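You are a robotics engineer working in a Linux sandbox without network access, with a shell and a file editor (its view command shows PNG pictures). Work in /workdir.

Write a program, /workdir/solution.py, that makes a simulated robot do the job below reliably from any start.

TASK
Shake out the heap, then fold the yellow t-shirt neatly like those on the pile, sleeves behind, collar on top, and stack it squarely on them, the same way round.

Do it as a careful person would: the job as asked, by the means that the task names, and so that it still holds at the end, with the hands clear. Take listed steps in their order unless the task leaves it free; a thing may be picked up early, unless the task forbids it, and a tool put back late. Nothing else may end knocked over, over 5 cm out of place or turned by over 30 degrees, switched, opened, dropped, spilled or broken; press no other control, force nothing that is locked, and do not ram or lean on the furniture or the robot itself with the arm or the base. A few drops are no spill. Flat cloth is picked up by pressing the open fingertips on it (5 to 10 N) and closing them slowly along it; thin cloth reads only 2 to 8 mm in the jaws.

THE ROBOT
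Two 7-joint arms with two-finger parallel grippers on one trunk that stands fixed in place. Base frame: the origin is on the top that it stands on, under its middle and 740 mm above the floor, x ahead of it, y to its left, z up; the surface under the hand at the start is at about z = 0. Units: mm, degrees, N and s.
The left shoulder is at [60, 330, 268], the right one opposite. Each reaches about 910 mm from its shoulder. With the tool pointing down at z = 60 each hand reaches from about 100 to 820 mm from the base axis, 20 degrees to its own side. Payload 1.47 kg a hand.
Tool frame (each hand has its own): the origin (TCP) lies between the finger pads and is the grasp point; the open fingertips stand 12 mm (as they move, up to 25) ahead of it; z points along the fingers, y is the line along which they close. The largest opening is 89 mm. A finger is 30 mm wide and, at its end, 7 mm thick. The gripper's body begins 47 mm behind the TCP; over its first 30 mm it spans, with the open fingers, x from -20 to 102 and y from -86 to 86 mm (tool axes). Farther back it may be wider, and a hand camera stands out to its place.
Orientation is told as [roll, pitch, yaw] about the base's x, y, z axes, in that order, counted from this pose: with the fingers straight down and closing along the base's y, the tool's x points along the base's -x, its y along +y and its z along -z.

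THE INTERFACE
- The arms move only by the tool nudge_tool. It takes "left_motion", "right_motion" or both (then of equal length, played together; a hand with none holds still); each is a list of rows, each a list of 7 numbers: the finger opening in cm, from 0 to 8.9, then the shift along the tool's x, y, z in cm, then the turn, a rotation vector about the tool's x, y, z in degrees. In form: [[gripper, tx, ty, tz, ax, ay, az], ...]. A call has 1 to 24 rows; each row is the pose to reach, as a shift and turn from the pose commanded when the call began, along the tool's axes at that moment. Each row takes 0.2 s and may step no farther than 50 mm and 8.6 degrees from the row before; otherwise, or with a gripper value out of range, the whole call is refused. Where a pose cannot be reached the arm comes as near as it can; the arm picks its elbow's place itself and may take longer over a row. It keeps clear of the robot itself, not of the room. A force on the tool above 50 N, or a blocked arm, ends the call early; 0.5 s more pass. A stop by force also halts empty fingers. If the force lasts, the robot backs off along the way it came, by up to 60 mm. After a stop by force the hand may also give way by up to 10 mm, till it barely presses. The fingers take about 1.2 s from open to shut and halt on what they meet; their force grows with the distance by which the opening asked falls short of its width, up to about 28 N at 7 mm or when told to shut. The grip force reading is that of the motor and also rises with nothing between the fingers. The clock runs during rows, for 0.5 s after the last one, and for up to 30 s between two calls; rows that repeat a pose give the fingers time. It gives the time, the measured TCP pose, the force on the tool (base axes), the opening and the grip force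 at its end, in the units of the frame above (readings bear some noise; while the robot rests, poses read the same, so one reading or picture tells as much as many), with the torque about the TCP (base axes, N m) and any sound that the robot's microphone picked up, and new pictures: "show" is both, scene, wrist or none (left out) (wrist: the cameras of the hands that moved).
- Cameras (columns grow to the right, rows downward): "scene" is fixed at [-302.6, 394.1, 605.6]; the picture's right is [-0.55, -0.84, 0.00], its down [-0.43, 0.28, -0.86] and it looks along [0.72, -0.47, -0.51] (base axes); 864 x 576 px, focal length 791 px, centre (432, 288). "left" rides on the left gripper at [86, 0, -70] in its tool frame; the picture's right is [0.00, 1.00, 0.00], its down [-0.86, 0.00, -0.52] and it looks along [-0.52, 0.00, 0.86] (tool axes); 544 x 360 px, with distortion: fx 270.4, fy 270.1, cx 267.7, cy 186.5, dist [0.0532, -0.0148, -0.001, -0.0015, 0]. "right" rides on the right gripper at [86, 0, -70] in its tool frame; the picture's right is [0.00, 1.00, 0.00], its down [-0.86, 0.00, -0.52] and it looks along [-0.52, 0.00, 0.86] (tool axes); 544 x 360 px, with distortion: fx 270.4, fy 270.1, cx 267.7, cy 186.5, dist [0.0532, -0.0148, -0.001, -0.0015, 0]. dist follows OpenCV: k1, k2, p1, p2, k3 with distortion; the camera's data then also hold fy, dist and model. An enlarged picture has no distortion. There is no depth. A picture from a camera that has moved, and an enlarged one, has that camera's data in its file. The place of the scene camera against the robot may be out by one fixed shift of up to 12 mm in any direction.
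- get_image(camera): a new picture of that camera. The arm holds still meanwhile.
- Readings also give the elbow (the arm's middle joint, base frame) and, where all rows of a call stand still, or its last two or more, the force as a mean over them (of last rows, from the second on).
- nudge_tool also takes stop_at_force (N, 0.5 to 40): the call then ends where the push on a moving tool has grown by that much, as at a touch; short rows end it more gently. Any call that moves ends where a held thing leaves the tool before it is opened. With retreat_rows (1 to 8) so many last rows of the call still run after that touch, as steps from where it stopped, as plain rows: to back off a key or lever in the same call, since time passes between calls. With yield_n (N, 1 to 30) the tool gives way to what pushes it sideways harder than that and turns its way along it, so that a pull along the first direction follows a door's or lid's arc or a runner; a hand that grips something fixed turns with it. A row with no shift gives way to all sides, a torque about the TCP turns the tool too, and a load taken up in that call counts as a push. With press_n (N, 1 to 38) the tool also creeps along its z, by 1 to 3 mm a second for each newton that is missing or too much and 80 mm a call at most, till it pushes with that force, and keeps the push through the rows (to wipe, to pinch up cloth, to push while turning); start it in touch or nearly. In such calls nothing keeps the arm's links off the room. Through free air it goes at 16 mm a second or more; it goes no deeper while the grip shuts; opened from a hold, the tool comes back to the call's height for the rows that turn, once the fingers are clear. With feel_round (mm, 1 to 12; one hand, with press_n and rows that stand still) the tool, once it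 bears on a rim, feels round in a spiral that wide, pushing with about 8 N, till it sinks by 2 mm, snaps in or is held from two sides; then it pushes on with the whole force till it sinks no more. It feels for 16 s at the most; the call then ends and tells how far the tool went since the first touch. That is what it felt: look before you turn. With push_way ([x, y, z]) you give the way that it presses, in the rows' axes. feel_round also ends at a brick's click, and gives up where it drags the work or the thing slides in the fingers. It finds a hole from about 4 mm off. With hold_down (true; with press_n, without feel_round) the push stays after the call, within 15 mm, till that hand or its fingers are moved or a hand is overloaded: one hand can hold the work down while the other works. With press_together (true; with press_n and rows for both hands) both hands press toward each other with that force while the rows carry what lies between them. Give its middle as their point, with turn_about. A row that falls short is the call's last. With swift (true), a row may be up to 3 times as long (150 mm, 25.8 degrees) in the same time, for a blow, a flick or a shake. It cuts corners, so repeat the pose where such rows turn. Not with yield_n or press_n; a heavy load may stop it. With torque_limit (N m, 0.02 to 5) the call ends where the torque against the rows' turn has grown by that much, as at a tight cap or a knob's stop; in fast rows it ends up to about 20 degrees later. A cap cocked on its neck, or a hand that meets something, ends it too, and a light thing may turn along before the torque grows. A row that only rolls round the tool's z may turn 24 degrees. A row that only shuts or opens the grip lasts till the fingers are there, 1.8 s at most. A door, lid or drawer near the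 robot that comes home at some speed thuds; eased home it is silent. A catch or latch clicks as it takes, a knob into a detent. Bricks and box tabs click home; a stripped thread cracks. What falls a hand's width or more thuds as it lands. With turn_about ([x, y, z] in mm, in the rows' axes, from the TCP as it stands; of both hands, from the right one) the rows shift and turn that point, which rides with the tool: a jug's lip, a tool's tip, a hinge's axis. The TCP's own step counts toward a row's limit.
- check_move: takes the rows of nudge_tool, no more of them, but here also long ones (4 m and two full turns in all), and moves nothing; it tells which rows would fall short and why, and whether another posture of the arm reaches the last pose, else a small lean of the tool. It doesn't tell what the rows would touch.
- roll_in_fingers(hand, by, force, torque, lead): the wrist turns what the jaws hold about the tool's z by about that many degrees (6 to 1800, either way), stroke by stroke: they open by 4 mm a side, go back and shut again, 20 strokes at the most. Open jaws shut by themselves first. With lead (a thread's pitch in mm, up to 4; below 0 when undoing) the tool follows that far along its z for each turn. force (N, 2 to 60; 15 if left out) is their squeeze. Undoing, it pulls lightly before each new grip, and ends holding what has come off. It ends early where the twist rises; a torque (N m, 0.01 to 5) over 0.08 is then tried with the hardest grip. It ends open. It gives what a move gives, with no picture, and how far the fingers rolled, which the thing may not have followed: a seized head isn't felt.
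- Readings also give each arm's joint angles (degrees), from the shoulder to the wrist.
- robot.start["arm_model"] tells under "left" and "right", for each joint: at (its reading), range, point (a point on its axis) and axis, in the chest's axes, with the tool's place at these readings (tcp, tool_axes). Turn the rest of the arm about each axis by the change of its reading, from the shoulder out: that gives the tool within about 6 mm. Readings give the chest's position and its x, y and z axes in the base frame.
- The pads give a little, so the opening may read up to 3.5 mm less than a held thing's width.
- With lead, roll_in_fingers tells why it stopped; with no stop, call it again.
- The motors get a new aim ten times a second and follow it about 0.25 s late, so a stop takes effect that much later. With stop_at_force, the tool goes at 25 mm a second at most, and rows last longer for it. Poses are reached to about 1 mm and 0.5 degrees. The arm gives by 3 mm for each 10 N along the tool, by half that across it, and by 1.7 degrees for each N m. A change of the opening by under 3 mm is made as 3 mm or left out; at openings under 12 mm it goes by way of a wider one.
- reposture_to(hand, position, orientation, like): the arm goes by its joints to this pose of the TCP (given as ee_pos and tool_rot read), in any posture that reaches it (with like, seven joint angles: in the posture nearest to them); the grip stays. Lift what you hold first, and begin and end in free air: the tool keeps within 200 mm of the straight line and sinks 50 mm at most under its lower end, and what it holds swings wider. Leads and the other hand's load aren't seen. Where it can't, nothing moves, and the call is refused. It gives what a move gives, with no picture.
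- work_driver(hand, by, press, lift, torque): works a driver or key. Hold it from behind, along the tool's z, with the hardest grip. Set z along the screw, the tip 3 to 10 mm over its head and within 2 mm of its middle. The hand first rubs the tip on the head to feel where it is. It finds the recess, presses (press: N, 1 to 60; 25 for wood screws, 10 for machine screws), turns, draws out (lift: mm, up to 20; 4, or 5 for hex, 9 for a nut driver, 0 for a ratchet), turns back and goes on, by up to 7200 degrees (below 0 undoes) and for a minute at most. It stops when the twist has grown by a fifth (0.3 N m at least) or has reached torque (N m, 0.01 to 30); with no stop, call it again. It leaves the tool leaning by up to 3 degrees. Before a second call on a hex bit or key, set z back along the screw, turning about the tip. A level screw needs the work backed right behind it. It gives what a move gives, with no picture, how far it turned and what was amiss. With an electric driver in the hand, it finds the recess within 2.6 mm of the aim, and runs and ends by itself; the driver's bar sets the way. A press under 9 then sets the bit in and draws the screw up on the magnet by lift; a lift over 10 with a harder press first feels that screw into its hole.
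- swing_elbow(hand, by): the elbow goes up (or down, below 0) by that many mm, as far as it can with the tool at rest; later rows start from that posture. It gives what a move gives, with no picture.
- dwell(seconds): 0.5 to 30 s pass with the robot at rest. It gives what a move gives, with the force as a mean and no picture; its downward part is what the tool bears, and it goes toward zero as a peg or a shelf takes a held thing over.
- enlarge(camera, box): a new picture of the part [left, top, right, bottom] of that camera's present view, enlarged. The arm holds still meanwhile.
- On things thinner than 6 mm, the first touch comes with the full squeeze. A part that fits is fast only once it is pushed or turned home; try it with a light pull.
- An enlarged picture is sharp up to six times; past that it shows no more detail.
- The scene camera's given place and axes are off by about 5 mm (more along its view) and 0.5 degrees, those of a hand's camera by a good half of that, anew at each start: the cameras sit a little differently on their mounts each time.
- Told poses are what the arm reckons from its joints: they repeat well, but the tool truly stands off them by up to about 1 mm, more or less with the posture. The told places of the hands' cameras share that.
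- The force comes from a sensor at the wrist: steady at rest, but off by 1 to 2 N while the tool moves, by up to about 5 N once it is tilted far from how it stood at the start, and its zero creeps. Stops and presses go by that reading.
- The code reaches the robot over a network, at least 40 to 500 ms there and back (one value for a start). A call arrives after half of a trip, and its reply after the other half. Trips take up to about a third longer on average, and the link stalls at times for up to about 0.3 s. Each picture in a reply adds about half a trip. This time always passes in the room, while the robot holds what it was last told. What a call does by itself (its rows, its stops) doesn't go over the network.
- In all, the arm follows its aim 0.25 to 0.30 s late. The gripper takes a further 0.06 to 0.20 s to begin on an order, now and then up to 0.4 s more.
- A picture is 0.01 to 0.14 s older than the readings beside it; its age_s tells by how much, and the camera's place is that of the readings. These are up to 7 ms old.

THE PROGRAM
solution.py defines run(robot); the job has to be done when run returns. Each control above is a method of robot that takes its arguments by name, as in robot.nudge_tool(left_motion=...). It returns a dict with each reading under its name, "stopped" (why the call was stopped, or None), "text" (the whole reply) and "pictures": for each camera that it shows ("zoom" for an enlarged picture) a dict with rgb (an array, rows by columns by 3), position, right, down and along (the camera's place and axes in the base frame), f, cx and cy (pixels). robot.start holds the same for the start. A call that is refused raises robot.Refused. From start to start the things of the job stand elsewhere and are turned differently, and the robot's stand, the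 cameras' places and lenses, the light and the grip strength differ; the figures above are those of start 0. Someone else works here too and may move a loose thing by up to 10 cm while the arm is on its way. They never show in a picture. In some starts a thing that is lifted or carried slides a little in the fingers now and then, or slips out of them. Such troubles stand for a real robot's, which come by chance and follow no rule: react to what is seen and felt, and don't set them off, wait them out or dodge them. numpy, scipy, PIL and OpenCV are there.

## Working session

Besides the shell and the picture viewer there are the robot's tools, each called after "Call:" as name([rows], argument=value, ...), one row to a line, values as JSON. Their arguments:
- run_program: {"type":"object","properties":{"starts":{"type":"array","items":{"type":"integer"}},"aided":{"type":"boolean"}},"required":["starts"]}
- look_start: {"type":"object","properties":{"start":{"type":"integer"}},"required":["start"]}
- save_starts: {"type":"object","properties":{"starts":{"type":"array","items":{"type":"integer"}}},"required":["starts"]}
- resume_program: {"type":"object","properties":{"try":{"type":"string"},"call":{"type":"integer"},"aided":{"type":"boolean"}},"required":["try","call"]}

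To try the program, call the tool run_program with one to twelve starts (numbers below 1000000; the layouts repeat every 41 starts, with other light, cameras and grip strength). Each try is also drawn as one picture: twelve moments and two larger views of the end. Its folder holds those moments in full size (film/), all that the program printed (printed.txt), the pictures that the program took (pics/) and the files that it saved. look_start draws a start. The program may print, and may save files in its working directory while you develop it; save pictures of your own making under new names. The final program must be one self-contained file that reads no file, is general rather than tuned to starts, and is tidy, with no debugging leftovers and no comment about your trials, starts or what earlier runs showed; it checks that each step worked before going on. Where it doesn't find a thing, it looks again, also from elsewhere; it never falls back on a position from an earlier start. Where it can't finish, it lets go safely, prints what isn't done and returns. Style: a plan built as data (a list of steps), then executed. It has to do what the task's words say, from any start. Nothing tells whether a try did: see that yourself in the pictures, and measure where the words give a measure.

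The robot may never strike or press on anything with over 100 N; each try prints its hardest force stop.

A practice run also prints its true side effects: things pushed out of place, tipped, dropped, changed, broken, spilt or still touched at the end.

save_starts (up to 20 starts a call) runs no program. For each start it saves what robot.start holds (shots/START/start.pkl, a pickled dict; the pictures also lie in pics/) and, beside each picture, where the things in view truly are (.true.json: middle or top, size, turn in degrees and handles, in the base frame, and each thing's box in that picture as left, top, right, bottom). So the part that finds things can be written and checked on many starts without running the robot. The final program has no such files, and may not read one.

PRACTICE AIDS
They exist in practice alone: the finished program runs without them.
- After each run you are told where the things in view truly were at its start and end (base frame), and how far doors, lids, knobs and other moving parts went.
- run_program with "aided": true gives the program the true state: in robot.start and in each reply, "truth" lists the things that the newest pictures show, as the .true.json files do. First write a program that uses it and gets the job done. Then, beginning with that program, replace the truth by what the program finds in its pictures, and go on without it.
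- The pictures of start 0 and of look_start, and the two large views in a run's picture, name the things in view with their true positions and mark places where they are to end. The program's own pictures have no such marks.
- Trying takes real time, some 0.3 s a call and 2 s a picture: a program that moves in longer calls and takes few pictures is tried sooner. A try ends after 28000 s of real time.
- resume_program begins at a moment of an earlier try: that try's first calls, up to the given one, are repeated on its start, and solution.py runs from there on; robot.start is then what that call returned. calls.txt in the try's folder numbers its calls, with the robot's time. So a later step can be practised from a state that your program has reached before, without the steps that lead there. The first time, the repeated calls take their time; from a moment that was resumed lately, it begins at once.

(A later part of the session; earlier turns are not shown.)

```bash
cd /workdir; cat src/a_arms.py src/b_vision.py
```

```text
"""Shakes out a heaped t-shirt, folds it and stacks it on a pile of folded ones.

Lengths are in mm, angles in degrees and forces in N, all in the base frame.
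"""
from collections import namedtuple

import cv2
import numpy as np
from scipy import ndimage, optimize
from scipy.spatial.transform import Rotation

HANDS = ("left", "right")
SIDE = {"left": 1, "right": -1}
OTHER = {"left": "right", "right": "left"}
SHOULDER = {hand: np.array([60.0, 330.0 * SIDE[hand]]) for hand in HANDS}
DOWN = np.diag([-1.0, 1.0, -1.0])
YAW_MIDDLE = 140
MAX_ROWS = 24
OPEN = 89
WORKPLACE_X = (-180, 630)


class Setback(Exception):
    """A step did not work; the shirt has to be looked at again."""


def heading(angle):
    return np.array([np.cos(np.radians(angle)), np.sin(np.radians(angle))])


def angle_of(vector):
    return np.degrees(np.arctan2(vector[1], vector[0]))


def unit(vector):
    return np.asarray(vector, float) / max(np.linalg.norm(vector), 1e-9)


def across(vector):
    return np.array([-vector[1], vector[0]])


def wrap(angle, middle=0.0, period=360):
    return (angle - middle + period / 2) % period - period / 2 + middle


def finger_reach(opening):
    """How far the fingertips stand ahead of the TCP at this opening."""
    return np.sqrt(55.0**2 - ((opening - 18) / 2) ** 2) - 30


class Pose(namedtuple("Pose", "x y z yaw lean_x lean_y grip")):
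    """A hand's pose: the lean tips the wrist toward that horizontal direction."""

    @classmethod
    def at(cls, xy, z, yaw, lean=(0, 0), grip=0):
        return cls(xy[0], xy[1], z, yaw, lean[0], lean[1], grip)

    @property
    def xy(self):
        return np.array(self[:2])

    @property
    def place(self):
        return np.array(self[:3])

    @property
    def lean(self):
        return np.array(self[4:6])

    @property
    def axes(self):
        tip = Rotation.from_rotvec([-self.lean_y, self.lean_x, 0], degrees=True)
        return (tip * Rotation.from_euler("z", self.yaw, degrees=True)).as_matrix() @ DOWN

    def but(self, xy=None, lean=None, **fields):
        if xy is not None:
            fields.update(x=xy[0], y=xy[1])
        if lean is not None:
            fields.update(lean_x=lean[0], lean_y=lean[1])
        return self._replace(**fields)

    def raised(self, by):
        return self._replace(z=self.z + by)


class Arm:
    """One arm's geometry, to foresee its postures and the room that it takes up."""

    HAND_BALLS = np.array([[86, 0, -70, 27], [60, 0, -105, 15], [0, 28, -75, 38], [0, -28, -75, 38], [0, 0, -130, 50],
                           [0, 0, -195, 52], [0, 0, -262, 55], [0, 0, -25, 20], [0, 0, -25, 20]], float)
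    ARM_RADII = [62, 52, 52, 58, 88]
    RADII = np.r_[HAND_BALLS[:, 3], ARM_RADII]

    def __init__(self, model, chest):
        self.zero, self.limits = np.array(model["at"]), np.array(model["range"])
        self.points = np.array(model["point"]) + chest
        self.spins = np.array([unit(axis) for axis in model["axis"]])
        self.skews = np.cross(np.eye(3), self.spins[:, None])
        self.tcp, self.tool = np.array(model["tcp"]) + chest, np.array(model["tool_axes"]).T

    def chain(self, joints):
        """The tool's place and axes, and each joint's point and axis."""
        turn, shift, points, spins = np.eye(3), np.zeros(3), [], []
        for angle, point, spin, skew in zip(np.radians(joints - self.zero), self.points, self.spins, self.skews):
            points.append(turn @ point + shift)
            spins.append(turn @ spin)
            turn = turn @ (np.eye(3) + np.sin(angle) * skew + (1 - np.cos(angle)) * skew @ skew)
            shift = points[-1] - turn @ point
        return turn @ self.tcp + shift, turn @ self.tool, np.array(points), np.array(spins)

    def step(self, joints, goal_place, goal_axes, elbow_lift=0.0):
        """The least change of the joints toward a tool pose, with a swing that raises the elbow."""
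        place, axes, points, spins = self.chain(joints)
        error = np.r_[(goal_place - place) / 1000, np.cross(axes.T, goal_axes.T).sum(0) / 2]
        rates = np.hstack([np.cross(spins, place - points) / 1000, spins]).T
        swing = elbow_lift * np.r_[np.cross(spins[:3], points[3] - points[:3])[:, 2] / 1000, np.zeros(4)]
        change = swing + rates.T @ np.linalg.solve(rates @ rates.T + 1e-5 * np.eye(6), error - rates @ swing)
        return joints + np.degrees(change), points, spins

    def elbow_raised(self, joints):
        place, axes = self.chain(joints)[:2]
        for _ in range(40):
            joints = self.step(joints, place, axes, 2.0)[0]
        return joints

    def follow(self, joints, track):
        """The joints at a track's end, the balls that cover the arm along it, and its least distance from a stop."""
        balls, slack = [], np.inf
        for pose in track:
            goal = pose.axes
            joints, points, spins = self.step(self.step(joints, pose.place, goal)[0], pose.place, goal)
            slack = min(slack, (joints - self.limits[:, 0]).min(), (self.limits[:, 1] - joints).min())
            hand = self.HAND_BALLS[:, :3].copy()
            hand[-2:, 1] = pose.grip / 2 + 22, -pose.grip / 2 - 22
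            wrist, elbow = points[4], points[3]
            forearm = spins[4] * np.sign(spins[4] @ (elbow - wrist))
            balls.append(np.vstack([pose.place + hand @ goal.T, wrist + np.outer([0, 90, 180, 270], forearm), elbow]))
        return joints, np.array(balls), slack


def fixed_balls():
    """The camera pole with its bracket, and the arms' feet and shoulders, as (x, y, z, radius)."""
    pole = [[0, 0, 20, 52], [35, 0, 65, 35]] + [[-0.25 * z, 0, 70 + z, 30] for z in range(0, 700, 50)]
    feet = [[*SHOULDER[hand], z, radius] for hand in HANDS for z, radius in ((30, 64), (110, 58), (190, 60), (268, 85))]
    return np.array(pole + feet, float)


def room_left(balls):
    """The least gap between the arms, and from them to the trunk, the table and the bounds of the workplace."""
    fixed, radii = fixed_balls(), Arm.RADII
    left, right = balls["left"], balls["right"]
    gaps = [(np.linalg.norm(left[:, :, None] - right[:, None], axis=3) - radii[:, None] - radii).min()]
    for arm in (left, right):
        hand = arm[:, :len(Arm.HAND_BALLS)]
        gaps += [(np.linalg.norm(hand[:, :, None] - fixed[:, :3], axis=3) - Arm.HAND_BALLS[:, 3:] - fixed[:, 3]).min(),
                 (arm[..., 0] - radii).min() - WORKPLACE_X[0], WORKPLACE_X[1] - (arm[..., 0] + radii).max(),
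                 (hand[:, 0, 2] - radii[0]).min()]
    return min(gaps)


class Arms:
    """Moves the hands along way points given in the base frame."""

    def __init__(self, robot):
        self.robot = robot
        self.reply = robot.start
        self.arm = {hand: Arm(robot.start["arm_model"][hand], robot.start["chest position"]) for hand in HANDS}
        self.pose = {}
        for hand in HANDS:
            width = self.width(hand)
            self.read_pose(hand, YAW_MIDDLE * SIDE[hand], min(width, OPEN) if width > 20 else 0)

    def width(self, hand):
        return self.reply[hand + "_width"]

    def read_pose(self, hand, yaw_near, grip):
        """Takes the commanded pose from the readings, allowing for the arm's give."""
        axes = Rotation.from_euler("xyz", self.reply[hand + "_tool_rot"], degrees=True).as_matrix() @ DOWN
        place = np.array(self.reply[hand + "_ee_pos"], float)
        force = np.array(self.reply[hand + "_force"], float)
        if np.linalg.norm(force) > 4:
            place -= 0.15 * (force + axes[:, 2] * (force @ axes[:, 2]))
        lean = -unit(axes[:2, 2]) * np.degrees(np.arccos(np.clip(-axes[2, 2], -1, 1)))
        spin = Pose(0, 0, 0, 0, *lean, 0).axes @ DOWN
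        yaw = angle_of((spin.T @ axes @ DOWN)[:2, 0])
        self.pose[hand] = Pose(*place, wrap(yaw, yaw_near), *lean, grip)

    def joints(self, hand):
        return np.array(self.reply[hand + "_joint angles"], float)

    def rows(self, hand, poses):
        start, rows, last = self.pose[hand], [], np.zeros(3)
        back = start.axes.T
        for pose in poses:
            turn = Rotation.from_matrix(back @ pose.axes).as_rotvec(degrees=True)
            last = min(turn, turn - 360 * unit(turn), key=lambda option: np.linalg.norm(option - last))
            rows.append([float(pose.grip) / 10, *(back @ (pose.place - start.place) / 10).tolist(), *last.tolist()])
        return rows

    def divide(self, ways, step, turn, starts=None):
        """Cuts the hands' way points into rows that they pass together."""
        tracks = {hand: [(starts or self.pose)[hand]] for hand in ways}
        for goals in zip(*ways.values()):
            legs = [(np.array(tracks[hand][-1]), np.array(goal)) for hand, goal in zip(ways, goals)]
            count = max(max(np.linalg.norm((b - a)[:3]) / step, np.linalg.norm((b - a)[3:6]) / turn) for a, b in legs)
            count = max(1, int(np.ceil(count)))
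            for hand, (a, b) in zip(ways, legs):
                tracks[hand] += [Pose(*(a + (b - a) * k / count)[:6], b[6]) for k in range(1, count + 1)]
        return {hand: track[1:] for hand, track in tracks.items()}

    def room(self, *stages):
        """The least gap on these ways, with the elbows raised between stages; a joint near its stop counts as one."""
        poses, joints, gaps = dict(self.pose), {hand: self.joints(hand) for hand in HANDS}, []
        for number, ways in enumerate(stages):
            tracks, balls = self.divide(ways, 45, 14, poses), {}
            for hand in HANDS:
                if number and hand in ways:
                    joints[hand] = self.arm[hand].elbow_raised(joints[hand])
                track = tracks.get(hand, [poses[hand]])
                joints[hand], balls[hand], slack = self.arm[hand].follow(joints[hand], track)
                poses[hand] = track[-1]
                gaps += [12 + 2 * slack] if hand in ways else []
            gaps.append(room_left(balls))
        return min(gaps)

    def raise_elbow(self, hand):
        arm, joints = self.arm[hand], self.joints(hand)
        if np.linalg.norm(arm.chain(arm.elbow_raised(joints))[2][3] - arm.chain(joints)[2][3]) > 25:
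            self.reply = self.robot.swing_elbow(hand=hand, by=200)
            self.read_pose(hand, self.pose[hand].yaw, self.pose[hand].grip)

    def reachable(self, ways):
        tracks = self.divide(ways, 1e4, 60)
        motion = {hand + "_motion": self.rows(hand, track) for hand, track in tracks.items()}
        try:
            return "fall short" not in self.robot.check_move(**motion)["text"]
        except self.robot.Refused:
            return False

    def play(self, tracks, **options):
        motion = {hand + "_motion": self.rows(hand, track) for hand, track in tracks.items()}
        self.reply = self.robot.nudge_tool(**motion, **options)
        for hand, track in tracks.items():
            self.read_pose(hand, track[-1].yaw, track[-1].grip)

    def move(self, ways, step=45, turn=7.5, show="none", **options):
        """Follows the way points; raises Setback if the hands do not get there."""
        tracks = self.divide(ways, step, turn)
        count = len(next(iter(tracks.values())))
        for part in np.array_split(np.arange(count), -(-count // MAX_ROWS)):
            piece = {hand: track[part[0]:part[-1] + 1] for hand, track in tracks.items()}
            self.play(piece, show=show if part[-1] == count - 1 else "none", **options)
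            if self.reply["stopped"]:
                raise Setback(self.reply["stopped"])
            for hand, track in piece.items():
                if np.linalg.norm(self.pose[hand].place - track[-1].place) > 10:
                    raise Setback(f"the {hand} hand did not reach its place")


def project(picture, points):
    """Picture columns and rows of base-frame points; -1 behind the camera."""
    rays = points - np.asarray(picture["position"])
    depth = rays @ np.asarray(picture["along"])
    ahead = depth > 1
    depth = np.where(ahead, depth, 1)
    x, y = rays @ np.asarray(picture["right"]) / depth, rays @ np.asarray(picture["down"]) / depth
    if picture.get("dist") is not None:
        k1, k2, p1, p2, k3 = picture["dist"]
        r = np.minimum(x * x + y * y, 2.5)
        gain = 1 + k1 * r + k2 * r**2 + k3 * r**3
        x, y = x * gain + 2 * p1 * x * y + p2 * (r + 2 * x * x), y * gain + p1 * (r + 2 * y * y) + 2 * p2 * x * y
    columns = picture["f"] * x + picture["cx"]
    rows = picture.get("fy", picture["f"]) * y + picture["cy"]
    return np.where(ahead, columns, -1).astype(np.float32), np.where(ahead, rows, -1).astype(np.float32)


class Grid:
    """A level window seen from above: rows run against x, columns against y."""

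    def __init__(self, x_range, y_range, cell):
        self.corner, self.cell = np.array([x_range[1], y_range[1]], float), cell
        self.x, self.y = np.meshgrid(np.arange(x_range[1], x_range[0], -cell),
                                     np.arange(y_range[1], y_range[0], -cell), indexing="ij")

    def points(self, z):
        return np.dstack([self.x, self.y, np.full(self.x.shape, z)])

    def places(self, mask):
        return np.column_stack([self.x[mask], self.y[mask]])

    def sample(self, layer, places):
        index = (self.corner - np.asarray(places, float)) / self.cell
        return ndimage.map_coordinates(layer, np.moveaxis(np.atleast_2d(index), -1, 0), output=float, order=1,
                                       mode="nearest")

    def fill(self, outline):
        mask = np.zeros(self.x.shape, np.uint8)
        index = (self.corner - outline)[:, ::-1] / self.cell
        return cv2.fillPoly(mask, [np.round(index * 8).astype(np.int32)], 1, shift=3) > 0


class Photo:
    """A hand camera's picture, with how yellow each pixel is against the wooden top."""

    YELLOW_OVER_WOOD = 0.43
    FINGER_ROW = 205
    BENCH = Grid((110, 330), (-380, 380), 8)

    def __init__(self, picture):
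        self.picture = picture
        rgb = cv2.GaussianBlur(np.asarray(picture["rgb"], np.float32), (0, 0), 0.8) + 2
        self.light = np.log(rgb[..., 0] + rgb[..., 1])
        self.green = np.log(rgb[..., 1] / rgb[..., 0])
        tint = self.green + np.log(rgb[..., 1] / rgb[..., 2])
        rows, columns = np.indices(tint.shape)
        height, width = tint.shape
        inside = (np.minimum(rows, height - 1 - rows) > 1) & (np.minimum(columns, width - 1 - columns) > 1)
        self.trust = (inside * np.exp(-np.hypot(columns - width / 2, rows - height / 2) / 50)).astype(np.float32)
        bench = self.BENCH.points(0)
        clear = self.pick(self.trust * (rows < self.FINGER_ROW), bench) > 0
        tints, greens, lights = (self.pick(layer, bench)[clear] for layer in (tint, self.green, self.light))
        wood = np.abs(tints - np.percentile(tints, 15)) < 0.15
        self.yellow = (tint - np.median(tints[wood])) / self.YELLOW_OVER_WOOD
        self.green -= np.median(greens[wood])
        dark = (self.light < np.median(lights[wood]) - 0.8) & (self.yellow < 0.5)
        fingers = ndimage.binary_opening((rows > self.FINGER_ROW) & (dark | (self.yellow < -0.4)), iterations=2)
        self.trust[ndimage.distance_transform_edt(~fingers) < 9] = 0

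    def pick(self, layer, points):
        return cv2.remap(layer, *project(self.picture, points), cv2.INTER_LINEAR)


class TopView:
    """Photos laid together on a level plane."""

    def __init__(self, photos, grid, z=3):
        self.photos, self.grid, self.z = photos, grid, z
        points = grid.points(z)
        self.trust = np.array([photo.pick(photo.trust, points) for photo in photos])
        self.seen = self.trust.max(0) > 0
        self.yellow = self.blend([photo.pick(photo.yellow, points) for photo in photos])
        self.green = self.blend([photo.pick(photo.green, points) for photo in photos])
        self.lights = [photo.pick(photo.light, points) for photo in photos]
        self.cloth = ndimage.binary_opening(self.seen & (self.yellow > 0.55), iterations=2)

    def blend(self, layers):
        return (np.array(layers) * self.trust).sum(0) / np.maximum(self.trust.sum(0), 1e-12)

    def patches(self, least_area=6000):
        """The separate pieces of cloth in view, the largest first."""
        labels, count = ndimage.label(self.cloth)
        areas = ndimage.sum(self.cloth, labels, range(1, count + 1)) * self.grid.cell**2
        return [ndimage.binary_fill_holes(labels == k + 1) for k in np.argsort(-areas) if areas[k] > least_area]

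    def creases(self):
        """Thin dark lines, such as seams and edges, as a share of the brightness."""
        fine, wide = 1.5 / self.grid.cell, 6 / self.grid.cell
        return self.blend([cv2.GaussianBlur(light, (0, 0), wide) - cv2.GaussianBlur(light, (0, 0), fine)
                           for light in self.lights])
```

```bash
cd /workdir; cat src/c_shapes.py src/d_hands.py
```

```text
class Frame:
    """Places on a garment: u from its collar toward its hem, v to the left of that."""

    def __init__(self, collar, angle):
        self.collar, self.angle = np.asarray(collar, float), angle
        self.along = heading(angle)
        self.side = across(self.along)

    def place(self, u, v=0.0):
        return self.collar + np.multiply.outer(u, self.along) + np.multiply.outer(v, self.side)

    def local(self, places):
        offset = np.asarray(places) - self.collar
        return offset @ self.along, offset @ self.side


class Patch:
    """One piece of cloth in a top view."""

    def __init__(self, view, mask):
        self.view, self.grid, self.mask = view, view.grid, mask
        self.places = self.grid.places(mask)
        self.rim = self.grid.places(mask & ~ndimage.binary_erosion(mask))
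        self.middle = self.places.mean(0)
        self.area = len(self.places) * self.grid.cell**2
        inner, outer = ndimage.distance_transform_edt(mask), ndimage.distance_transform_edt(~mask)
        self.depth_map = np.where(mask, inner - 0.5, 0.5 - outer) * self.grid.cell

    def depth(self, places):
        """How far inside the cloth these places are; below zero outside."""
        return self.grid.sample(self.depth_map, places)

    def tip(self, direction):
        """The part of the rim that lies farthest in that direction."""
        reach = self.rim @ unit(direction)
        return self.rim[reach > reach.max() - 3].mean(0)

    def far_ends(self):
        """The two tips that lie farthest apart."""
        ways = [heading(angle) for angle in range(0, 180, 2)]
        way = max(ways, key=lambda way: np.ptp(self.rim @ way))
        return self.tip(way), self.tip(-way)

    def inward(self, tip, by):
        """A place on the cloth that far in from a tip, and the way from there out to the tip."""
        near = self.places[np.linalg.norm(self.places - tip, axis=1) < 2 * by]
        way = unit(tip - near.mean(0))
        return tip - by * way, way

    def edge(self, start, way):
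        """Where a line from a place on the cloth last leaves it."""
        line = start + np.outer(np.arange(0, 320.0), way)
        on_cloth = np.flatnonzero(self.depth(line) > 0)
        return line[on_cloth[-1]] if len(on_cloth) else line[0]


SHIRT_LENGTH, SHIRT_HALF_WIDTH, COLLAR_HALF_WIDTH = 425, 161, 58
SHOULDER_POINT, ARMPIT = (36, 143), 185


def body_edges():
    """Points along the neck, shoulders, sides and hem of the open shirt, as (u, v)."""
    lines = [((11, 0), (8, 35), 2), ((0, COLLAR_HALF_WIDTH), SHOULDER_POINT, 7),
             ((ARMPIT + 25, SHIRT_HALF_WIDTH), (SHIRT_LENGTH - 30, SHIRT_HALF_WIDTH), 10),
             ((SHIRT_LENGTH, SHIRT_HALF_WIDTH - 35), (SHIRT_LENGTH, 10), 6)]
    half = np.vstack([np.linspace(*line) for line in lines])
    return np.vstack([half, half * [1, -1]])


def fit_outline(patch, edges, middle, angles):
    """The frame in which these (u, v) edge points best follow the patch's rim, and their misses."""
    def misses(values):
        return patch.depth(Frame(values[:2], values[2]).place(*edges.T))

    fits = [optimize.least_squares(misses, [*(patch.middle - middle * heading(angle)), angle], loss="soft_l1",
                                   f_scale=4, diff_step=1e-3, x_scale=[1, 1, 0.3], max_nfev=30) for angle in angles]
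    best = min(fits, key=lambda fit: fit.cost)
    return Frame(best.x[:2], best.x[2]), best.fun


PINCH_FORCE = 7
AMPLE_ROOM = 18
SHOULDER_TURN = 70


def wrist_and_elbow(hand, pose):
    """Roughly how far out the wrist is from the shoulder's axis, and the elbow's x."""
    tool = pose.axes[:, 2]
    flange = pose.place - 269 * tool - [*SHOULDER[hand], 268]
    out = np.array([*unit(flange[:2]), 0])
    wrist = flange - 76 * unit(np.cross(tool, np.cross(out, tool)))
    radius, span = wrist @ out, np.linalg.norm(wrist)
    bend = np.arccos(np.clip((298**2 + span**2 - 351**2) / (2 * 298 * span), -1, 1))
    return radius, SHOULDER[hand][0] + out[0] * 298 * np.cos(np.arctan2(wrist[2], radius) + bend)


def eased(hand, pose, way=(1.0, 0.0)):
    """The pose, leant along that line just enough for the arm to stay clear of its base and of what is behind."""
    way = np.asarray(way) * (1 if (pose.xy - SHOULDER[hand]) @ way >= 0 else -1)
    for lean in range(0, 44, 2):
        leant = pose.but(lean=pose.lean + lean * way)
        radius, elbow_x = wrist_and_elbow(hand, leant)
        if radius > 145 and elbow_x > -35:
            break
    return leant


def wrist_turn(hand, pose):
    """The last joint's turn from its stop, 0 to 360."""
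    out = (pose.place - 269 * pose.axes[:, 2])[:2] - SHOULDER[hand]
    return (pose.yaw - angle_of(out)) * SIDE[hand]


def camera_gap(ways):
    """A quick measure of the room between each hand's camera and the other hand."""
    gaps = []
    for poses in zip(*ways.values()):
        cameras = [pose.place + pose.axes @ [86, 0, -70] for pose in poses]
        bodies = [pose.place + pose.axes @ [0, 0, -70] for pose in poses]
        gaps += [np.linalg.norm(cameras[0] - cameras[1]) - 54]
        gaps += [np.linalg.norm(camera - body) - 65 for camera, body in zip(cameras, bodies[::-1])]
    return min(gaps)


class Hands(Arms):
    """Cloth handling with one hand or both."""

    def routes(self, goals):
        """Ways through free air to these poses: straight, or turning the hands while they are well apart."""
        def apart(hand, like, x=None):
            x = np.clip(like.x, 210, 450) if x is None else x
            return eased(hand, Pose.at((x, 170 * SIDE[hand]), 260, like.yaw, grip=goals[hand].grip))

        now = self.pose
        yield {hand: [goal] for hand, goal in goals.items()}
        yield {hand: [apart(hand, goal), goal] for hand, goal in goals.items()}
        yield {hand: [apart(hand, now[hand]), goal] for hand, goal in goals.items()}
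        yield {hand: [apart(hand, now[hand]), apart(hand, now[hand], 345), apart(hand, goal, 345), apart(hand, goal), goal]
               for hand, goal in goals.items()}

    def roomiest(self, options, stages_of=lambda option: [option]):
        """The first option with ample room, else the one with the most; None if all are too tight."""
        rated = []
        for option in options:
            stages = stages_of(option)
            rated.append((self.room(*stages), option))
            if rated[-1][0] >= AMPLE_ROOM and self.reachable(stages[0]):
                return option
        rated = sorted((pair for pair in rated if 0 < pair[0] < AMPLE_ROOM), key=lambda pair: -pair[0])
        return next((option for _, option in rated[:6] if self.reachable(stages_of(option)[0])), None)

    def travel(self, route, **options):
        """Moves empty hands through free air."""
        self.move({hand: way + way[-1:] for hand, way in route.items()}, step=60, turn=14, swift=True, **options)

    def go_to(self, goals, **options):
        route = self.roomiest(self.routes(goals))
        if route is None:
            for hand in goals:
                self.raise_elbow(hand)
            route = self.roomiest(self.routes(goals))
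        if route is None:
            raise Setback("no free way for the arms")
        self.travel(route, **options)

    def approach(self, plans, breaks=()):
        """Brings the hands over the start of the best of these plans, and returns it with its turn of the jaws.

        The breaks are the way points before which the elbows will be raised.
        """
        def stages(option):
            route, ways = option
            cuts = [0, *breaks, None]
            return [{hand: route[hand] * (start == 0) + way[start:end] for hand, way in ways.items()}
                    for start, end in zip(cuts, cuts[1:])]

        def options():
            for plan in plans:
                turned = [{}]
                for hand, way in plan.items():
                    both = [[pose.but(yaw=pose.yaw + 180 * k) for pose in way] for k in range(-4, 5)]
                    both = [way for way in both if all(8 < wrist_turn(hand, pose) < 352 for pose in way)]
                    turned = [{**ways, hand: way} for ways in turned for way in both]
                for ways in turned:
                    if len(ways) == 1 or camera_gap(ways) > 0:
                        for route in self.routes({hand: self.hover(hand, way[0]) for hand, way in ways.items()}):
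                            yield route, ways

        best = self.roomiest(options(), stages)
        if best is None:
            raise Setback("out of reach")
        self.travel(best[0])
        return best[1]

    def square_elbows(self):
        """Brings the arms back to the posture in which the elbows give way sideways, not backward."""
        for hand in HANDS:
            joints = self.joints(hand)
            if abs(joints[0] - SHOULDER_TURN) > 14:
                like = joints + (SHOULDER_TURN - joints[0]) * np.array([1, 0, -1, 0, 0, 0, 0])
                like[[1, 4]] = -4, 12
                try:
                    self.reply = self.robot.reposture_to(hand=hand, position=self.reply[hand + "_ee_pos"],
                                                         orientation=self.reply[hand + "_tool_rot"], like=like.tolist())
                except self.robot.Refused:
                    continue
                self.read_pose(hand, self.pose[hand].yaw, self.pose[hand].grip)

    @staticmethod
    def touching(xy, surface, yaw, lean=(0, 0), opening=0):
        """The pose in which the fingertips meet a level surface at this place."""
        pose = Pose.at(xy, 0, yaw, lean, opening)
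        axes = pose.axes
        tips = axes[:, 2] * finger_reach(opening)
        drop = abs(axes[2, 0]) * 15 + abs(axes[2, 1]) * (opening / 2 + 7)
        return pose.but(xy=pose.xy - tips[:2], z=surface - tips[2] + drop)

    def pinch_pose(self, hand, xy, closing, opening=40, surface=3):
        """Fingertips on the cloth at this place, closing along that line."""
        yaw = angle_of(closing) - 90
        lean = eased(hand, self.touching(xy, surface, yaw, opening=opening), across(unit(closing))).lean
        return self.touching(xy, surface, yaw, lean, opening)

    @staticmethod
    def hover(hand, pose):
        return eased(hand, pose.raised(85))

    def pinch(self, poses, force=PINCH_FORCE, slide=(0, 0)):
        """Presses the open fingertips on the cloth and closes them along it, the hands sliding meanwhile."""
        self.move({hand: [pose.raised(25), pose.raised(4)] for hand, pose in poses.items()}, step=35)
        shares = (0.3, 0.65, 1, 1) if np.any(slide) else (0,)
        self.play({hand: [self.pose[hand]] * 2 + [self.pose[hand].but(xy=self.pose[hand].xy + share * np.asarray(slide), grip=0)
                                                  for share in shares] for hand in poses}, press_n=force)
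        self.check_hold(poses)

    def check_hold(self, hands):
        for hand in hands:
            if self.width(hand) < 0.4:
                raise Setback(f"the {hand} hand holds nothing")

    def release(self, hands, opening=45):
        self.move({hand: [self.pose[hand].but(grip=opening)] for hand in hands})
        self.move({hand: [self.pose[hand].raised(20), self.hover(hand, self.pose[hand])] for hand in hands})

    def photos(self, poses):
        self.go_to(poses, show="wrist")
        return [Photo(self.reply["pictures"][hand]) for hand in poses]
```

```bash
cd /workdir; cat dev/e1.py; echo ------; cat dev/e3.py
```

```text
BENCH = Grid((20, 620), (-390, 390), 1.5)
def look(H):
    ph = H.photos({h: Pose.at((330, 110 * SIDE[h]), 440, 0, (26, 0), OPEN) for h in HANDS})
    v = TopView(ph, BENCH); H.robot.shirt(); log('LOOK'); H.square_elbows()
    return Patch(v, v.patches()[0])
def pair(H, x, z, half, like=None, y=0):
    like = like or H.pose
    return {h: eased(h, Pose.at((x, y + SIDE[h] * half), z, like[h].yaw)) for h in HANDS}
def seq(*steps): return {h: [s[h] for s in steps] for h in steps[0]}
def hang(H, spots, closings, z, opening=40, slide=(0, 0), half=None):
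    plans = []
    plan = {}
    line = angle_of(spots['left'] - spots['right']); mid = (spots['left'] + spots['right']) / 2
    half = half or np.linalg.norm(spots['left'] - spots['right']) / 2
    for h in HANDS:
        p = H.pinch_pose(h, spots[h], closings[h], opening)
        yaw = p.yaw + 90 - line
        up = eased(h, p.but(xy=p.xy + slide, z=110, grip=0))
        plan[h] = [p, up, eased(h, Pose.at((310, SIDE[h] * half), z, yaw))]
    ways = H.approach([plan])
    H.pinch({h: w[0] for h, w in ways.items()}, slide=slide)
    H.move({h: w[1:] for h, w in ways.items()}); H.check_hold(HANDS)
    return half
def stretch(H, z):
    H.play(H.divide(seq(pair(H, 310, z, 270)), 10, 7), stop_at_force=2)
    return (H.pose['left'].y - H.pose['right'].y) / 2 - 5
def shake(H, z, half):
    pts = [(340, z - 50), (280, z + 30), (340, z - 50), (280, z + 30), (310, z), (310, z)]
    like = dict(H.pose)
    H.move({h: [like[h].but(x=x, y=SIDE[h] * half, z=zz) for x, zz in pts] for h in HANDS}, step=140, swift=True)
def lay(H, x0, z0, x1, half, sweep=0, opening=45):
    n = 4
    steps = [pair(H, x0, z0 + 15, half)] + [pair(H, x0 + (x1 - x0) * k / n * 0.96, z0 + (42 - z0) * k / n, half) for k in range(n + 1)] + [pair(H, x1, 33, half)]
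    if H.room(seq(*steps)) < 18:
        log('lay room', H.room(seq(*steps)), why(H, seq(*steps)))
        for h in HANDS: H.raise_elbow(h)
        log('lay room', H.room(seq(*steps)))
    H.move(seq(*steps), step=35); H.check_hold(HANDS)
    let_go(H, HANDS, np.array([np.sign(x1 - x0), 0]) * sweep, opening)
def let_go(H, hands, sweep, opening=45):
    if np.any(sweep):
        H.move({h: [H.pose[h].but(grip=opening)] for h in hands})
        H.move({h: [H.pose[h].but(xy=H.pose[h].xy + sweep), H.pose[h].but(xy=H.pose[h].xy + 1.2 * sweep).raised(25), H.hover(h, H.pose[h].but(xy=H.pose[h].xy + sweep))] for h in hands}, step=18)
    else: H.release(hands, opening)
def by_tips(H, P, outward):
    a, b = sorted(P.far_ends(), key=lambda p: -p[1])
    g = {h: P.inward(t, 24) for h, t in zip(HANDS, (a, b))}
    hang(H, {h: g[h][0] for h in g}, {h: across(a - b) for h in g}, 410, 44, half=max(150, np.linalg.norm(a - b) / 2 - 35))
    half = stretch(H, 410); shake(H, 410, half)
    if outward: lay(H, 110, 375, 480, half)
    else: lay(H, 530, 375, 180, half)
def by_hem(H, P, hem_near, outward, opening=40, inset=15, along=True, sweep=0):
    d = np.array([-1.0 if hem_near else 1.0, 0])
    c = {h: P.tip(d + [0, SIDE[h] * 0.8]) for h in HANDS}
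    e = unit(c['left'] - c['right']); n = across(e); n = n * -np.sign(n @ d)
    spots = {}
    for h in HANDS:
        q = c[h] - e * SIDE[h] * (22 if along else 28) + n * 60
        spots[h] = P.edge(q, -n) + n * inset
    log('hem', c['left'], c['right'], spots['left'], spots['right'])
    half = hang(H, spots, {h: n if along else e for h in HANDS}, 465, opening, slide=n * opening / 2 if along else (0, 0))
    half += 2 if along else -12
    shake(H, 465, half)
    if outward: lay(H, 100, 440, 485, half, sweep)
    else: lay(H, 525, 440, 130, half, sweep)
def fold(H, spots, point, n, opening, inset, along, lean0, lean1, sweep, z0, z1, rise=0.8):
    plans = []
    slide = n * opening / 2 if along else np.zeros(2)
    order = sorted(spots, key=lambda p: -p[1])
    if abs(n[1]) > abs(n[0]):
        far = sorted(spots, key=lambda p: -p[0]); order = far if n[1] < 0 else far[::-1]
    for pts, splay in [(o, sp) for o in (order, order[::-1]) for sp in (0, 12)]:
        plan = {}
        for h, p in zip(HANDS, pts):
            away = across(n) * np.sign((2 * p - pts[0] - pts[1]) @ across(n)) * splay
            p = p + n * inset
            first = H.pinch_pose(h, p, n if along else across(n), opening, z0)
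            if lean0: first = H.touching(p, z0, first.yaw, -n * lean0, opening)
            if splay: first = H.touching(p, z0, first.yaw, first.lean + away * (1 if along else 0.5), opening)
            q = p + slide; r = (point - q) @ n
            way = [first]
            for t in np.linspace(0, 1, 7)[1:]:
                th = np.pi * t
                lean = -n * lean0 * (1 - t) + n * lean1 * t + away
                xy = q + n * r * (1 - np.cos(th)); z = z0 + (z1 - z0) * t + rise * r * np.sin(th) + 6 * np.sin(th)
                lean = eased(h, H.touching(xy, z, first.yaw, lean)).lean
                way.append(H.touching(xy, z, first.yaw, lean))
            plan[h] = way + [H.hover(h, way[-1].but(xy=way[-1].xy + n * sweep, grip=36))]
        plans.append(plan)
    ways = H.approach(plans)
    H.pinch({h: w[0] for h, w in ways.items()}, slide=slide)
    H.move({h: w[1:-1] for h, w in ways.items()}, step=25); H.check_hold(HANDS)
    let_go(H, HANDS, n * sweep, 36)
def stack(H, P, F, fold_u, face_up, mode):
    pile = max((t for t in H.robot.piles), key=lambda t: t['centre'][2])
    c = np.array(pile['centre'][:2]); back = -heading(pile['yaw'] + 90)
    h = 'left' if c[1] > 0 else 'right'
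    global WORKPLACE_X
    WORKPLACE_X = (-400, 630) if h == 'left' else (-180, 800)
    H.go_to({OTHER[h]: Pose.at((330, 260 * SIDE[OTHER[h]]), 380, 25 * SIDE[OTHER[h]], (26, 0), OPEN)})
    out = F  # direction from packet middle to the fold edge
    e = P.edge(P.middle, out) if hasattr(P, 'edge') else P
    log('fold edge', e, 'pile', c, back)
    yaw = angle_of(out) - 90
    if mode == 0: opening, inset, lean = 64, 22, 0
    if mode == 1: opening, inset, lean = 50, 32, 45
    if mode == 2: opening, inset, lean = 50, 35, 0
    if mode == 3: opening, inset, lean = 60, 32, 27
    first = H.touching(e - out * inset, 0 if mode != 2 else 15, yaw, out * lean, opening)
    if lean:
        low = first.place + first.axes[:, 2] * finger_reach(opening)
        first = first.but(xy=first.xy)
    turn = wrap(angle_of(back) - angle_of(out)) if face_up else wrap(angle_of(back) - angle_of(out) + 180)
    yaw1 = yaw + turn
    end = c + back * (114 - 12)
    lean1 = back * (lean if h == 'right' else min(lean, 25))
    top = np.array([310.0, e[1] + 20 * SIDE[h]]); begin = c - back * 130
    az0, az1 = angle_of(top - SHOULDER[h]), angle_of(begin - SHOULDER[h])
    rise = [eased(h, H.touching(xy, z, yaw, out * lean * k)) for xy, z, k in ((e - out * 15, 50, 0.8), (e - out * 50, 150, 0.4), (top, 290, 0))]
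    n = int(np.ceil(abs(az1 - az0) / 32)); ts = np.arange(1, n) / n
    mid = []
    for t in ts:
        d = heading(az0 + (az1 - az0) * t)
        mid.append(H.touching(SHOULDER[h] + d * 330, 305, yaw + turn * t, d * 18))
    down = []
    for t in np.linspace(0, 1, 5):
        xy = begin * (1 - t) + end * t; d = unit(xy - SHOULDER[h])
        d = unit([max(d[0], 0.2), d[1]]); k = np.clip((380 - np.linalg.norm(xy - SHOULDER[h])) / 5, 0, 22)
        p = H.touching(xy, 285 * (1 - t) + 48 * t, yaw1, lean1 * t + d * k * (1 - t))
        down.append(H.touching(xy, 285 * (1 - t) + 48 * t, yaw1, eased(h, p, d).lean))
    plans = []
    for extra in (0, -360 * np.sign(turn)):
        plans.append({h: [first] + rise + [p.but(yaw=p.yaw + extra * t) for p, t in zip(mid, ts)] + [p.but(yaw=p.yaw + extra) for p in down]})
    breaks = list(range(4, 5 + n))
    way = H.approach(plans, breaks)[h]
    if lean:
        pre = way[0].but(xy=way[0].xy + out * 35)
        H.move({h: [pre.raised(60), pre.raised(25), pre.raised(6)]})
        H.play(H.divide({h: [pre.raised(-8)]}, 4, 5), stop_at_force=3)
        z = H.pose[h].z + 2.5
        H.move({h: [H.pose[h].but(z=z), way[0].but(z=z)]}, step=10)
        H.move({h: [H.pose[h].but(grip=0)]})
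    else:
        H.move({h: [way[0].raised(30 if mode == 0 else 12)]})
        H.play({h: [H.pose[h]] * 6 + [H.pose[h].but(grip=0)]}, press_n=7)
    H.move({h: way[1:4]}, step=25, show='both')
    for k in breaks[:-1]:
        H.raise_elbow(h); H.move({h: way[k:k + 1]}, step=30)
    H.robot.get_image(camera='scene'); H.robot.shirt()
    H.raise_elbow(h); H.move({h: way[breaks[-1]:]}, step=22)
    H.move({h: [H.pose[h].but(grip=50)]})
    p = H.pose[h]
    H.move({h: [p.but(xy=p.xy + back * (25 if lean else 0)).raised(20), eased(h, p.raised(120))]}, step=20)
    H.raise_elbow(h); xy = np.array([max(c[0] - 20, 260), c[1]]); H.photos({h: Pose.at(xy, 380, angle_of(xy - SHOULDER[h]) + 35 * SIDE[h], heading(angle_of(xy - SHOULDER[h]) + 35 * SIDE[h]) * 28, OPEN)}); H.robot.shirt()
    H.robot.get_image(camera='scene')
def run(robot):
    R = Spy(robot); H = Hands(R)
    V = [1, 2, 5, 7, 4, 18, 0, 3, 8, 6, 9, 11].index(START)
    G = [dict(opening=40, inset=12, along=True, lean0=0, lean1=0, sweep=35), dict(opening=32, inset=10, along=True, lean0=0, lean1=0, sweep=25),
         dict(opening=46, inset=14, along=True, lean0=0, lean1=0, sweep=50), dict(opening=40, inset=12, along=True, lean0=0, lean1=0, sweep=0)][V % 4]
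    try:
        R.piles = []
        side = 'left' if START in (0, 1, 2, 3, 5, 6, 7) else 'right'
        H.photos({side: Pose.at((320, 500 * SIDE[side]), 400, 25 if side == 'left' else -50, (28, 0), OPEN)})
        R.piles = [t for t in H.reply['truth'] if t['name'].startswith('folded')]
        by_tips(H, look(H), True)
        P = look(H)
        if R.face_down(): by_hem(H, P, True, False)
        else:
            by_tips(H, P, False); by_hem(H, look(H), False, True)
        P = look(H)
        F, miss = fit_outline(P, body_edges(), 205, [0, 180]); log('frame', F.collar, F.angle, 'miss', np.abs(miss).mean(), np.abs(miss).max())
        R.enlarge(camera='left', box=[130, 40, 400, 320])
        for s in (1, -1):
            uu, vv = F.local(P.rim); k = uu < ARMPIT; us = np.clip(uu[k][np.argmax(s * vv[k])], 90, 150) - [5, 25, 15][V % 3]
            spots = [P.edge(F.place(u, 0), s * F.side) for u in (us, SHIRT_LENGTH - 28)]
            log('SIDE', s, *spots)
            fold(H, spots, F.place(0, s * 97), -s * F.side, z0=3, z1=14, **G)
            P = look(H)
        collar_over = V % 2 == 0 or V in (3, 7)
        top, bottom = P.tip(-F.along) @ F.along, P.tip(F.along) @ F.along
        line = F.collar + F.along * (top - F.collar @ F.along + 222)
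        n = F.along if collar_over else -F.along
        spots = [P.edge(F.place(200, v), -n) for v in (72, -72)]
        log('HALF', collar_over, *spots)
        g = dict(G); g['lean1'] = 0 if (n[0] < 0 or START in (0, 1, 2, 3, 5, 6, 7)) else g['lean1']
        fold(H, spots, line, n, z0=8, z1=22, **g)
        P = look(H)
        stack(H, P, -n, 222, collar_over, (V // 2 + V) % 4)
    except Setback as e:
        log('SETBACK', e); print('setback', e)
        R.get_image(camera='scene')
------

BENCH = Grid((20, 620), (-390, 390), 1.5)
def look(H):
    ph = H.photos({h: Pose.at((330, 110 * SIDE[h]), 440, 0, (26, 0), OPEN) for h in HANDS})
    v = TopView(ph, BENCH, 15); H.robot.shirt(); log('LOOK')
    return Patch(v, v.patches()[0])
def park(H, o): H.go_to({o: Pose.at((440, 420 * SIDE[o]), 400, 30 * SIDE[o], (0, 0), OPEN)})
def drag(H, P, h, out, path, lean=50, opening=50, depth=25):
    """path: (dx, dy, z, turn, lean) relative to the grip"""
    park(H, OTHER[h])
    out = unit(out); e = P.edge(P.middle, out); yaw = angle_of(out) - 90
    mid = e - out * (depth + opening / 2 * np.cos(np.radians(lean)))
    way = [H.touching(mid, 0, yaw, out * lean, opening)]
    for dx, dy, z, turn, ln in path: way.append(H.touching(mid + [dx, dy], z, yaw + turn, heading(angle_of(out) + turn) * ln))
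    o2 = heading(angle_of(out) + turn); p = way[-1].but(grip=30)
    way += [p.but(xy=p.xy + o2 * 32 * np.sin(np.radians(ln))).raised(10), eased(h, p.but(xy=p.xy + o2 * 40 * np.sin(np.radians(ln))).raised(100))]
    way = H.approach([{h: way}])[h]
    pre = way[0].but(xy=way[0].xy + out * (depth + 12))
    H.move({h: [pre.raised(60), pre.raised(25), pre.raised(6)]})
    H.play(H.divide({h: [pre.raised(-8)]}, 4, 5), stop_at_force=3)
    z = H.pose[h].z + 1.5
    H.move({h: [H.pose[h].but(z=z), way[0].but(z=z)]}, step=10)
    H.move({h: [H.pose[h].but(grip=0)]})
    H.move({h: way[1:-2]}, step=25, turn=6, show='scene')
    H.move({h: [H.pose[h].but(grip=30)]})
    H.move({h: way[-2:]}, step=20)
    return look(H)
def spin(H, P, h, shift, turn, force):
    park(H, OTHER[h])
    first = H.touching(P.middle, 20, -turn / 2 + 90, opening=OPEN)
    way = H.approach([{h: [first, first.but(xy=first.xy + shift), first.but(xy=first.xy + shift, yaw=first.yaw + turn)]}])[h]
    H.move({h: [way[0].raised(15)]})
    H.play({h: [H.pose[h]] * 10}, press_n=force)
    z = H.pose[h].z
    H.move({h: [way[1].but(z=z)]}, step=15, show='scene'); H.robot.shirt()
    H.move({h: [way[2].but(z=z)]}, turn=7, show='scene')
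    H.move({h: [H.pose[h].raised(80)]})
    return look(H)

def pile_look(H, h, c):
    xy = np.array([max(c[0] + 60, 250), c[1]]); a = angle_of(xy - SHOULDER[h]) + 35 * SIDE[h]
    H.raise_elbow(h)
    H.photos({h: Pose.at(xy, 380, a, heading(a) * 26, OPEN)}); H.robot.shirt(); H.robot.get_image(camera='scene')
def climb(H, P, h, c, collar, height, lean=50, opening=50, depth=25, grip_u=0, hi_lean=50, short=0):
    park(H, OTHER[h])
    c = np.array(c, float); out = np.array([0, SIDE[h]], float)
    e = P.edge(P.middle + [grip_u, 0], out); yaw = angle_of(out) - 90
    mid = e - out * (depth + opening / 2 * np.cos(np.radians(lean)))
    turn = wrap(collar - (180 if h == 'right' else 0))
    way = [H.touching(mid, 0, yaw, out * lean, opening)]
    def at(centre, z, t, ln):
        o = heading(angle_of(out) + t); off = mid - P.middle; off = off[0] * heading(t) + off[1] * across(heading(t))
        return H.touching(np.array(centre) + off, z, yaw + t, o * ln)
    o2 = heading(angle_of(out) + turn)
    goal = c - o2 * short
    way += [at(P.middle, 14, 0, lean), at((275, 170 * SIDE[h]), 20, 0, lean), at((255, 250 * SIDE[h]), height, 0, hi_lean), at((245, 370 * SIDE[h]), height, 0, hi_lean),
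            at(goal - o2 * 75 + [50, 0], (height + 60) / 2, turn, lean), at(goal, 58, turn, lean)]
    p = way[-1].but(grip=30)
    way += [p.but(xy=p.xy + o2 * 32 * np.sin(np.radians(lean))).raised(10), eased(h, p.but(xy=p.xy + o2 * 40 * np.sin(np.radians(lean))).raised(100))]
    way = H.approach([{h: way}], [3, 5, 6])[h]
    pre = way[0].but(xy=way[0].xy + out * (depth + 12))
    H.move({h: [pre.raised(60), pre.raised(25), pre.raised(6)]})
    H.play(H.divide({h: [pre.raised(-8)]}, 4, 5), stop_at_force=3)
    z = H.pose[h].z + 1.5
    H.move({h: [H.pose[h].but(z=z), way[0].but(z=z)]}, step=10)
    H.move({h: [H.pose[h].but(grip=0)]})
    H.move({h: way[1:3]}, step=25, turn=6); H.raise_elbow(h)
    H.move({h: way[3:4]}, step=25, turn=6, show='both')
    H.move({h: way[4:5]}, step=25, turn=6, show='both'); H.raise_elbow(h)
    H.move({h: way[5:6]}, step=25, turn=6, show='both'); H.raise_elbow(h)
    H.move({h: way[6:7]}, step=25, turn=6, show='both')
    H.move({h: [H.pose[h].but(grip=30)]})
    H.move({h: way[-2:]}, step=20)
    pile_look(H, h, c)

def two(H, P, out, lean, opening, depth, half, top, dragby, shift, stretch=3):
    out = unit(out); plan = {}; ln = (P.edge(P.middle, out) - P.edge(P.middle, -out)) @ out
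    for h in HANDS:
        v = np.array([0, SIDE[h]]); e = P.edge(P.middle + v * half, out); yaw = angle_of(out) - 90
        mid = e - out * (depth + opening / 2 * np.cos(np.radians(lean)))
        T = lambda xy, z: H.touching(xy + v * stretch, z, yaw, out * lean + v * 5)
        way = [H.touching(mid, 0, yaw, out * lean + v * 5, opening), T(e - out * 20, 45), T(e - out * 50, top * 0.7), T(e - out * (140 if lean else 70), top)]
        end = e + out * (shift - 15); begin = end - out * (ln - 15 + dragby)
        way.append(T(begin, ln + 15))
        way += [T(begin + (end - begin) * t, 8 + (ln - 8) * (1 - t) * (1 + 0.3 * t)) for t in np.linspace(0, 1, 7)[1:]]
        p = way[-1].but(grip=34)
        plan[h] = way + [p.but(xy=p.xy + out * (30 if lean else 8)).raised(10 if lean else 25), p.but(xy=p.xy + out * (35 if lean else 8)).raised(100)]
    W = H.approach([plan])
    if lean:
        pre = {h: w[0].but(xy=w[0].xy + out * (depth + 12)) for h, w in W.items()}
        H.move({h: [p.raised(60), p.raised(25), p.raised(2)] for h, p in pre.items()})
        H.move({h: [w[0].raised(2)] for h, w in W.items()}, step=10)
        H.move({h: [H.pose[h].but(grip=0)] for h in HANDS})
    else:
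        H.move({h: [w[0].raised(40), w[0].raised(8)] for h, w in W.items()})
        H.play({h: [H.pose[h]] * 4 + [H.pose[h].but(grip=0)] for h in HANDS}, press_n=6)
    H.move({h: w[1:4] for h, w in W.items()}, step=25, show='both'); H.robot.shirt()
    H.move({h: w[4:-2] for h, w in W.items()}, step=25, show='scene')
    H.move({h: [H.pose[h].but(grip=34)] for h in HANDS})
    H.move({h: w[-2:] for h, w in W.items()}, step=20)
    return look(H)
def swing_to(H, h, pose):
    arm = H.arm[h]; q = H.joints(h); now = H.pose[h]
    a0, a1 = angle_of(now.xy - SHOULDER[h]), angle_of(pose.xy - SHOULDER[h])
    mids = [Pose.at(SHOULDER[h] + 350 * heading(a0 + (a1 - a0) * t), 300, now.yaw + (pose.yaw - now.yaw) * t) for t in (0.1, 0.5, 0.9)]
    for p in H.divide({h: mids + [pose]}, 45, 14)[h]:
        for _ in range(4): q = arm.step(q, p.place, p.axes, 2.0)[0]
    q = arm.elbow_raised(q)
    log('like', q)
    H.reply = H.robot.reposture_to(hand=h, position=pose.place.tolist(), orientation=Rotation.from_matrix(pose.axes @ DOWN).as_euler('xyz', degrees=True).tolist(), like=q.tolist())
    H.read_pose(h, pose.yaw, H.pose[h].grip)
def piles(H): log('    piles', [(t['centre'], t['yaw']) for t in H.reply['truth'] if t['name'].startswith('folded')])
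def t0(H, P): two(H, P, (1, 0), 0, 56, -8, 66, 250, 20, 150)
def t1(H, P): two(H, P, (1, 0), 45, 50, 22, 66, 250, 20, 60)
def t2(H, P):
    h = 'right'; c = np.array([151., -535]); park(H, 'left')
    first = H.touching(c, 42, -170, opening=OPEN)
    swing_to(H, h, first.raised(200))
    w = H.approach([{h: [first, first.but(xy=c + [80, 0], yaw=-150)]}])[h]
    H.move({h: [w[0].raised(6)]})
    H.play({h: [H.pose[h]] * 6}, press_n=12)
    z = H.pose[h].z
    H.move({h: [w[1].but(z=z)]}, step=10)
    H.move({h: [H.pose[h].raised(80)]})
    pile_look(H, h, c); piles(H)
VARIANTS = [t0, t1, t2]
def run(robot):
    global WORKPLACE_X
    WORKPLACE_X = (-180, 900)
    k = int(os.environ['V']) if 'V' in os.environ else ticket('f')
    log('ticket', k)
    R = Spy(robot); H = Hands(R)
    try: VARIANTS[k](H, look(H))
    except Setback as e:
        log('SETBACK', e); print('setback', e)
```

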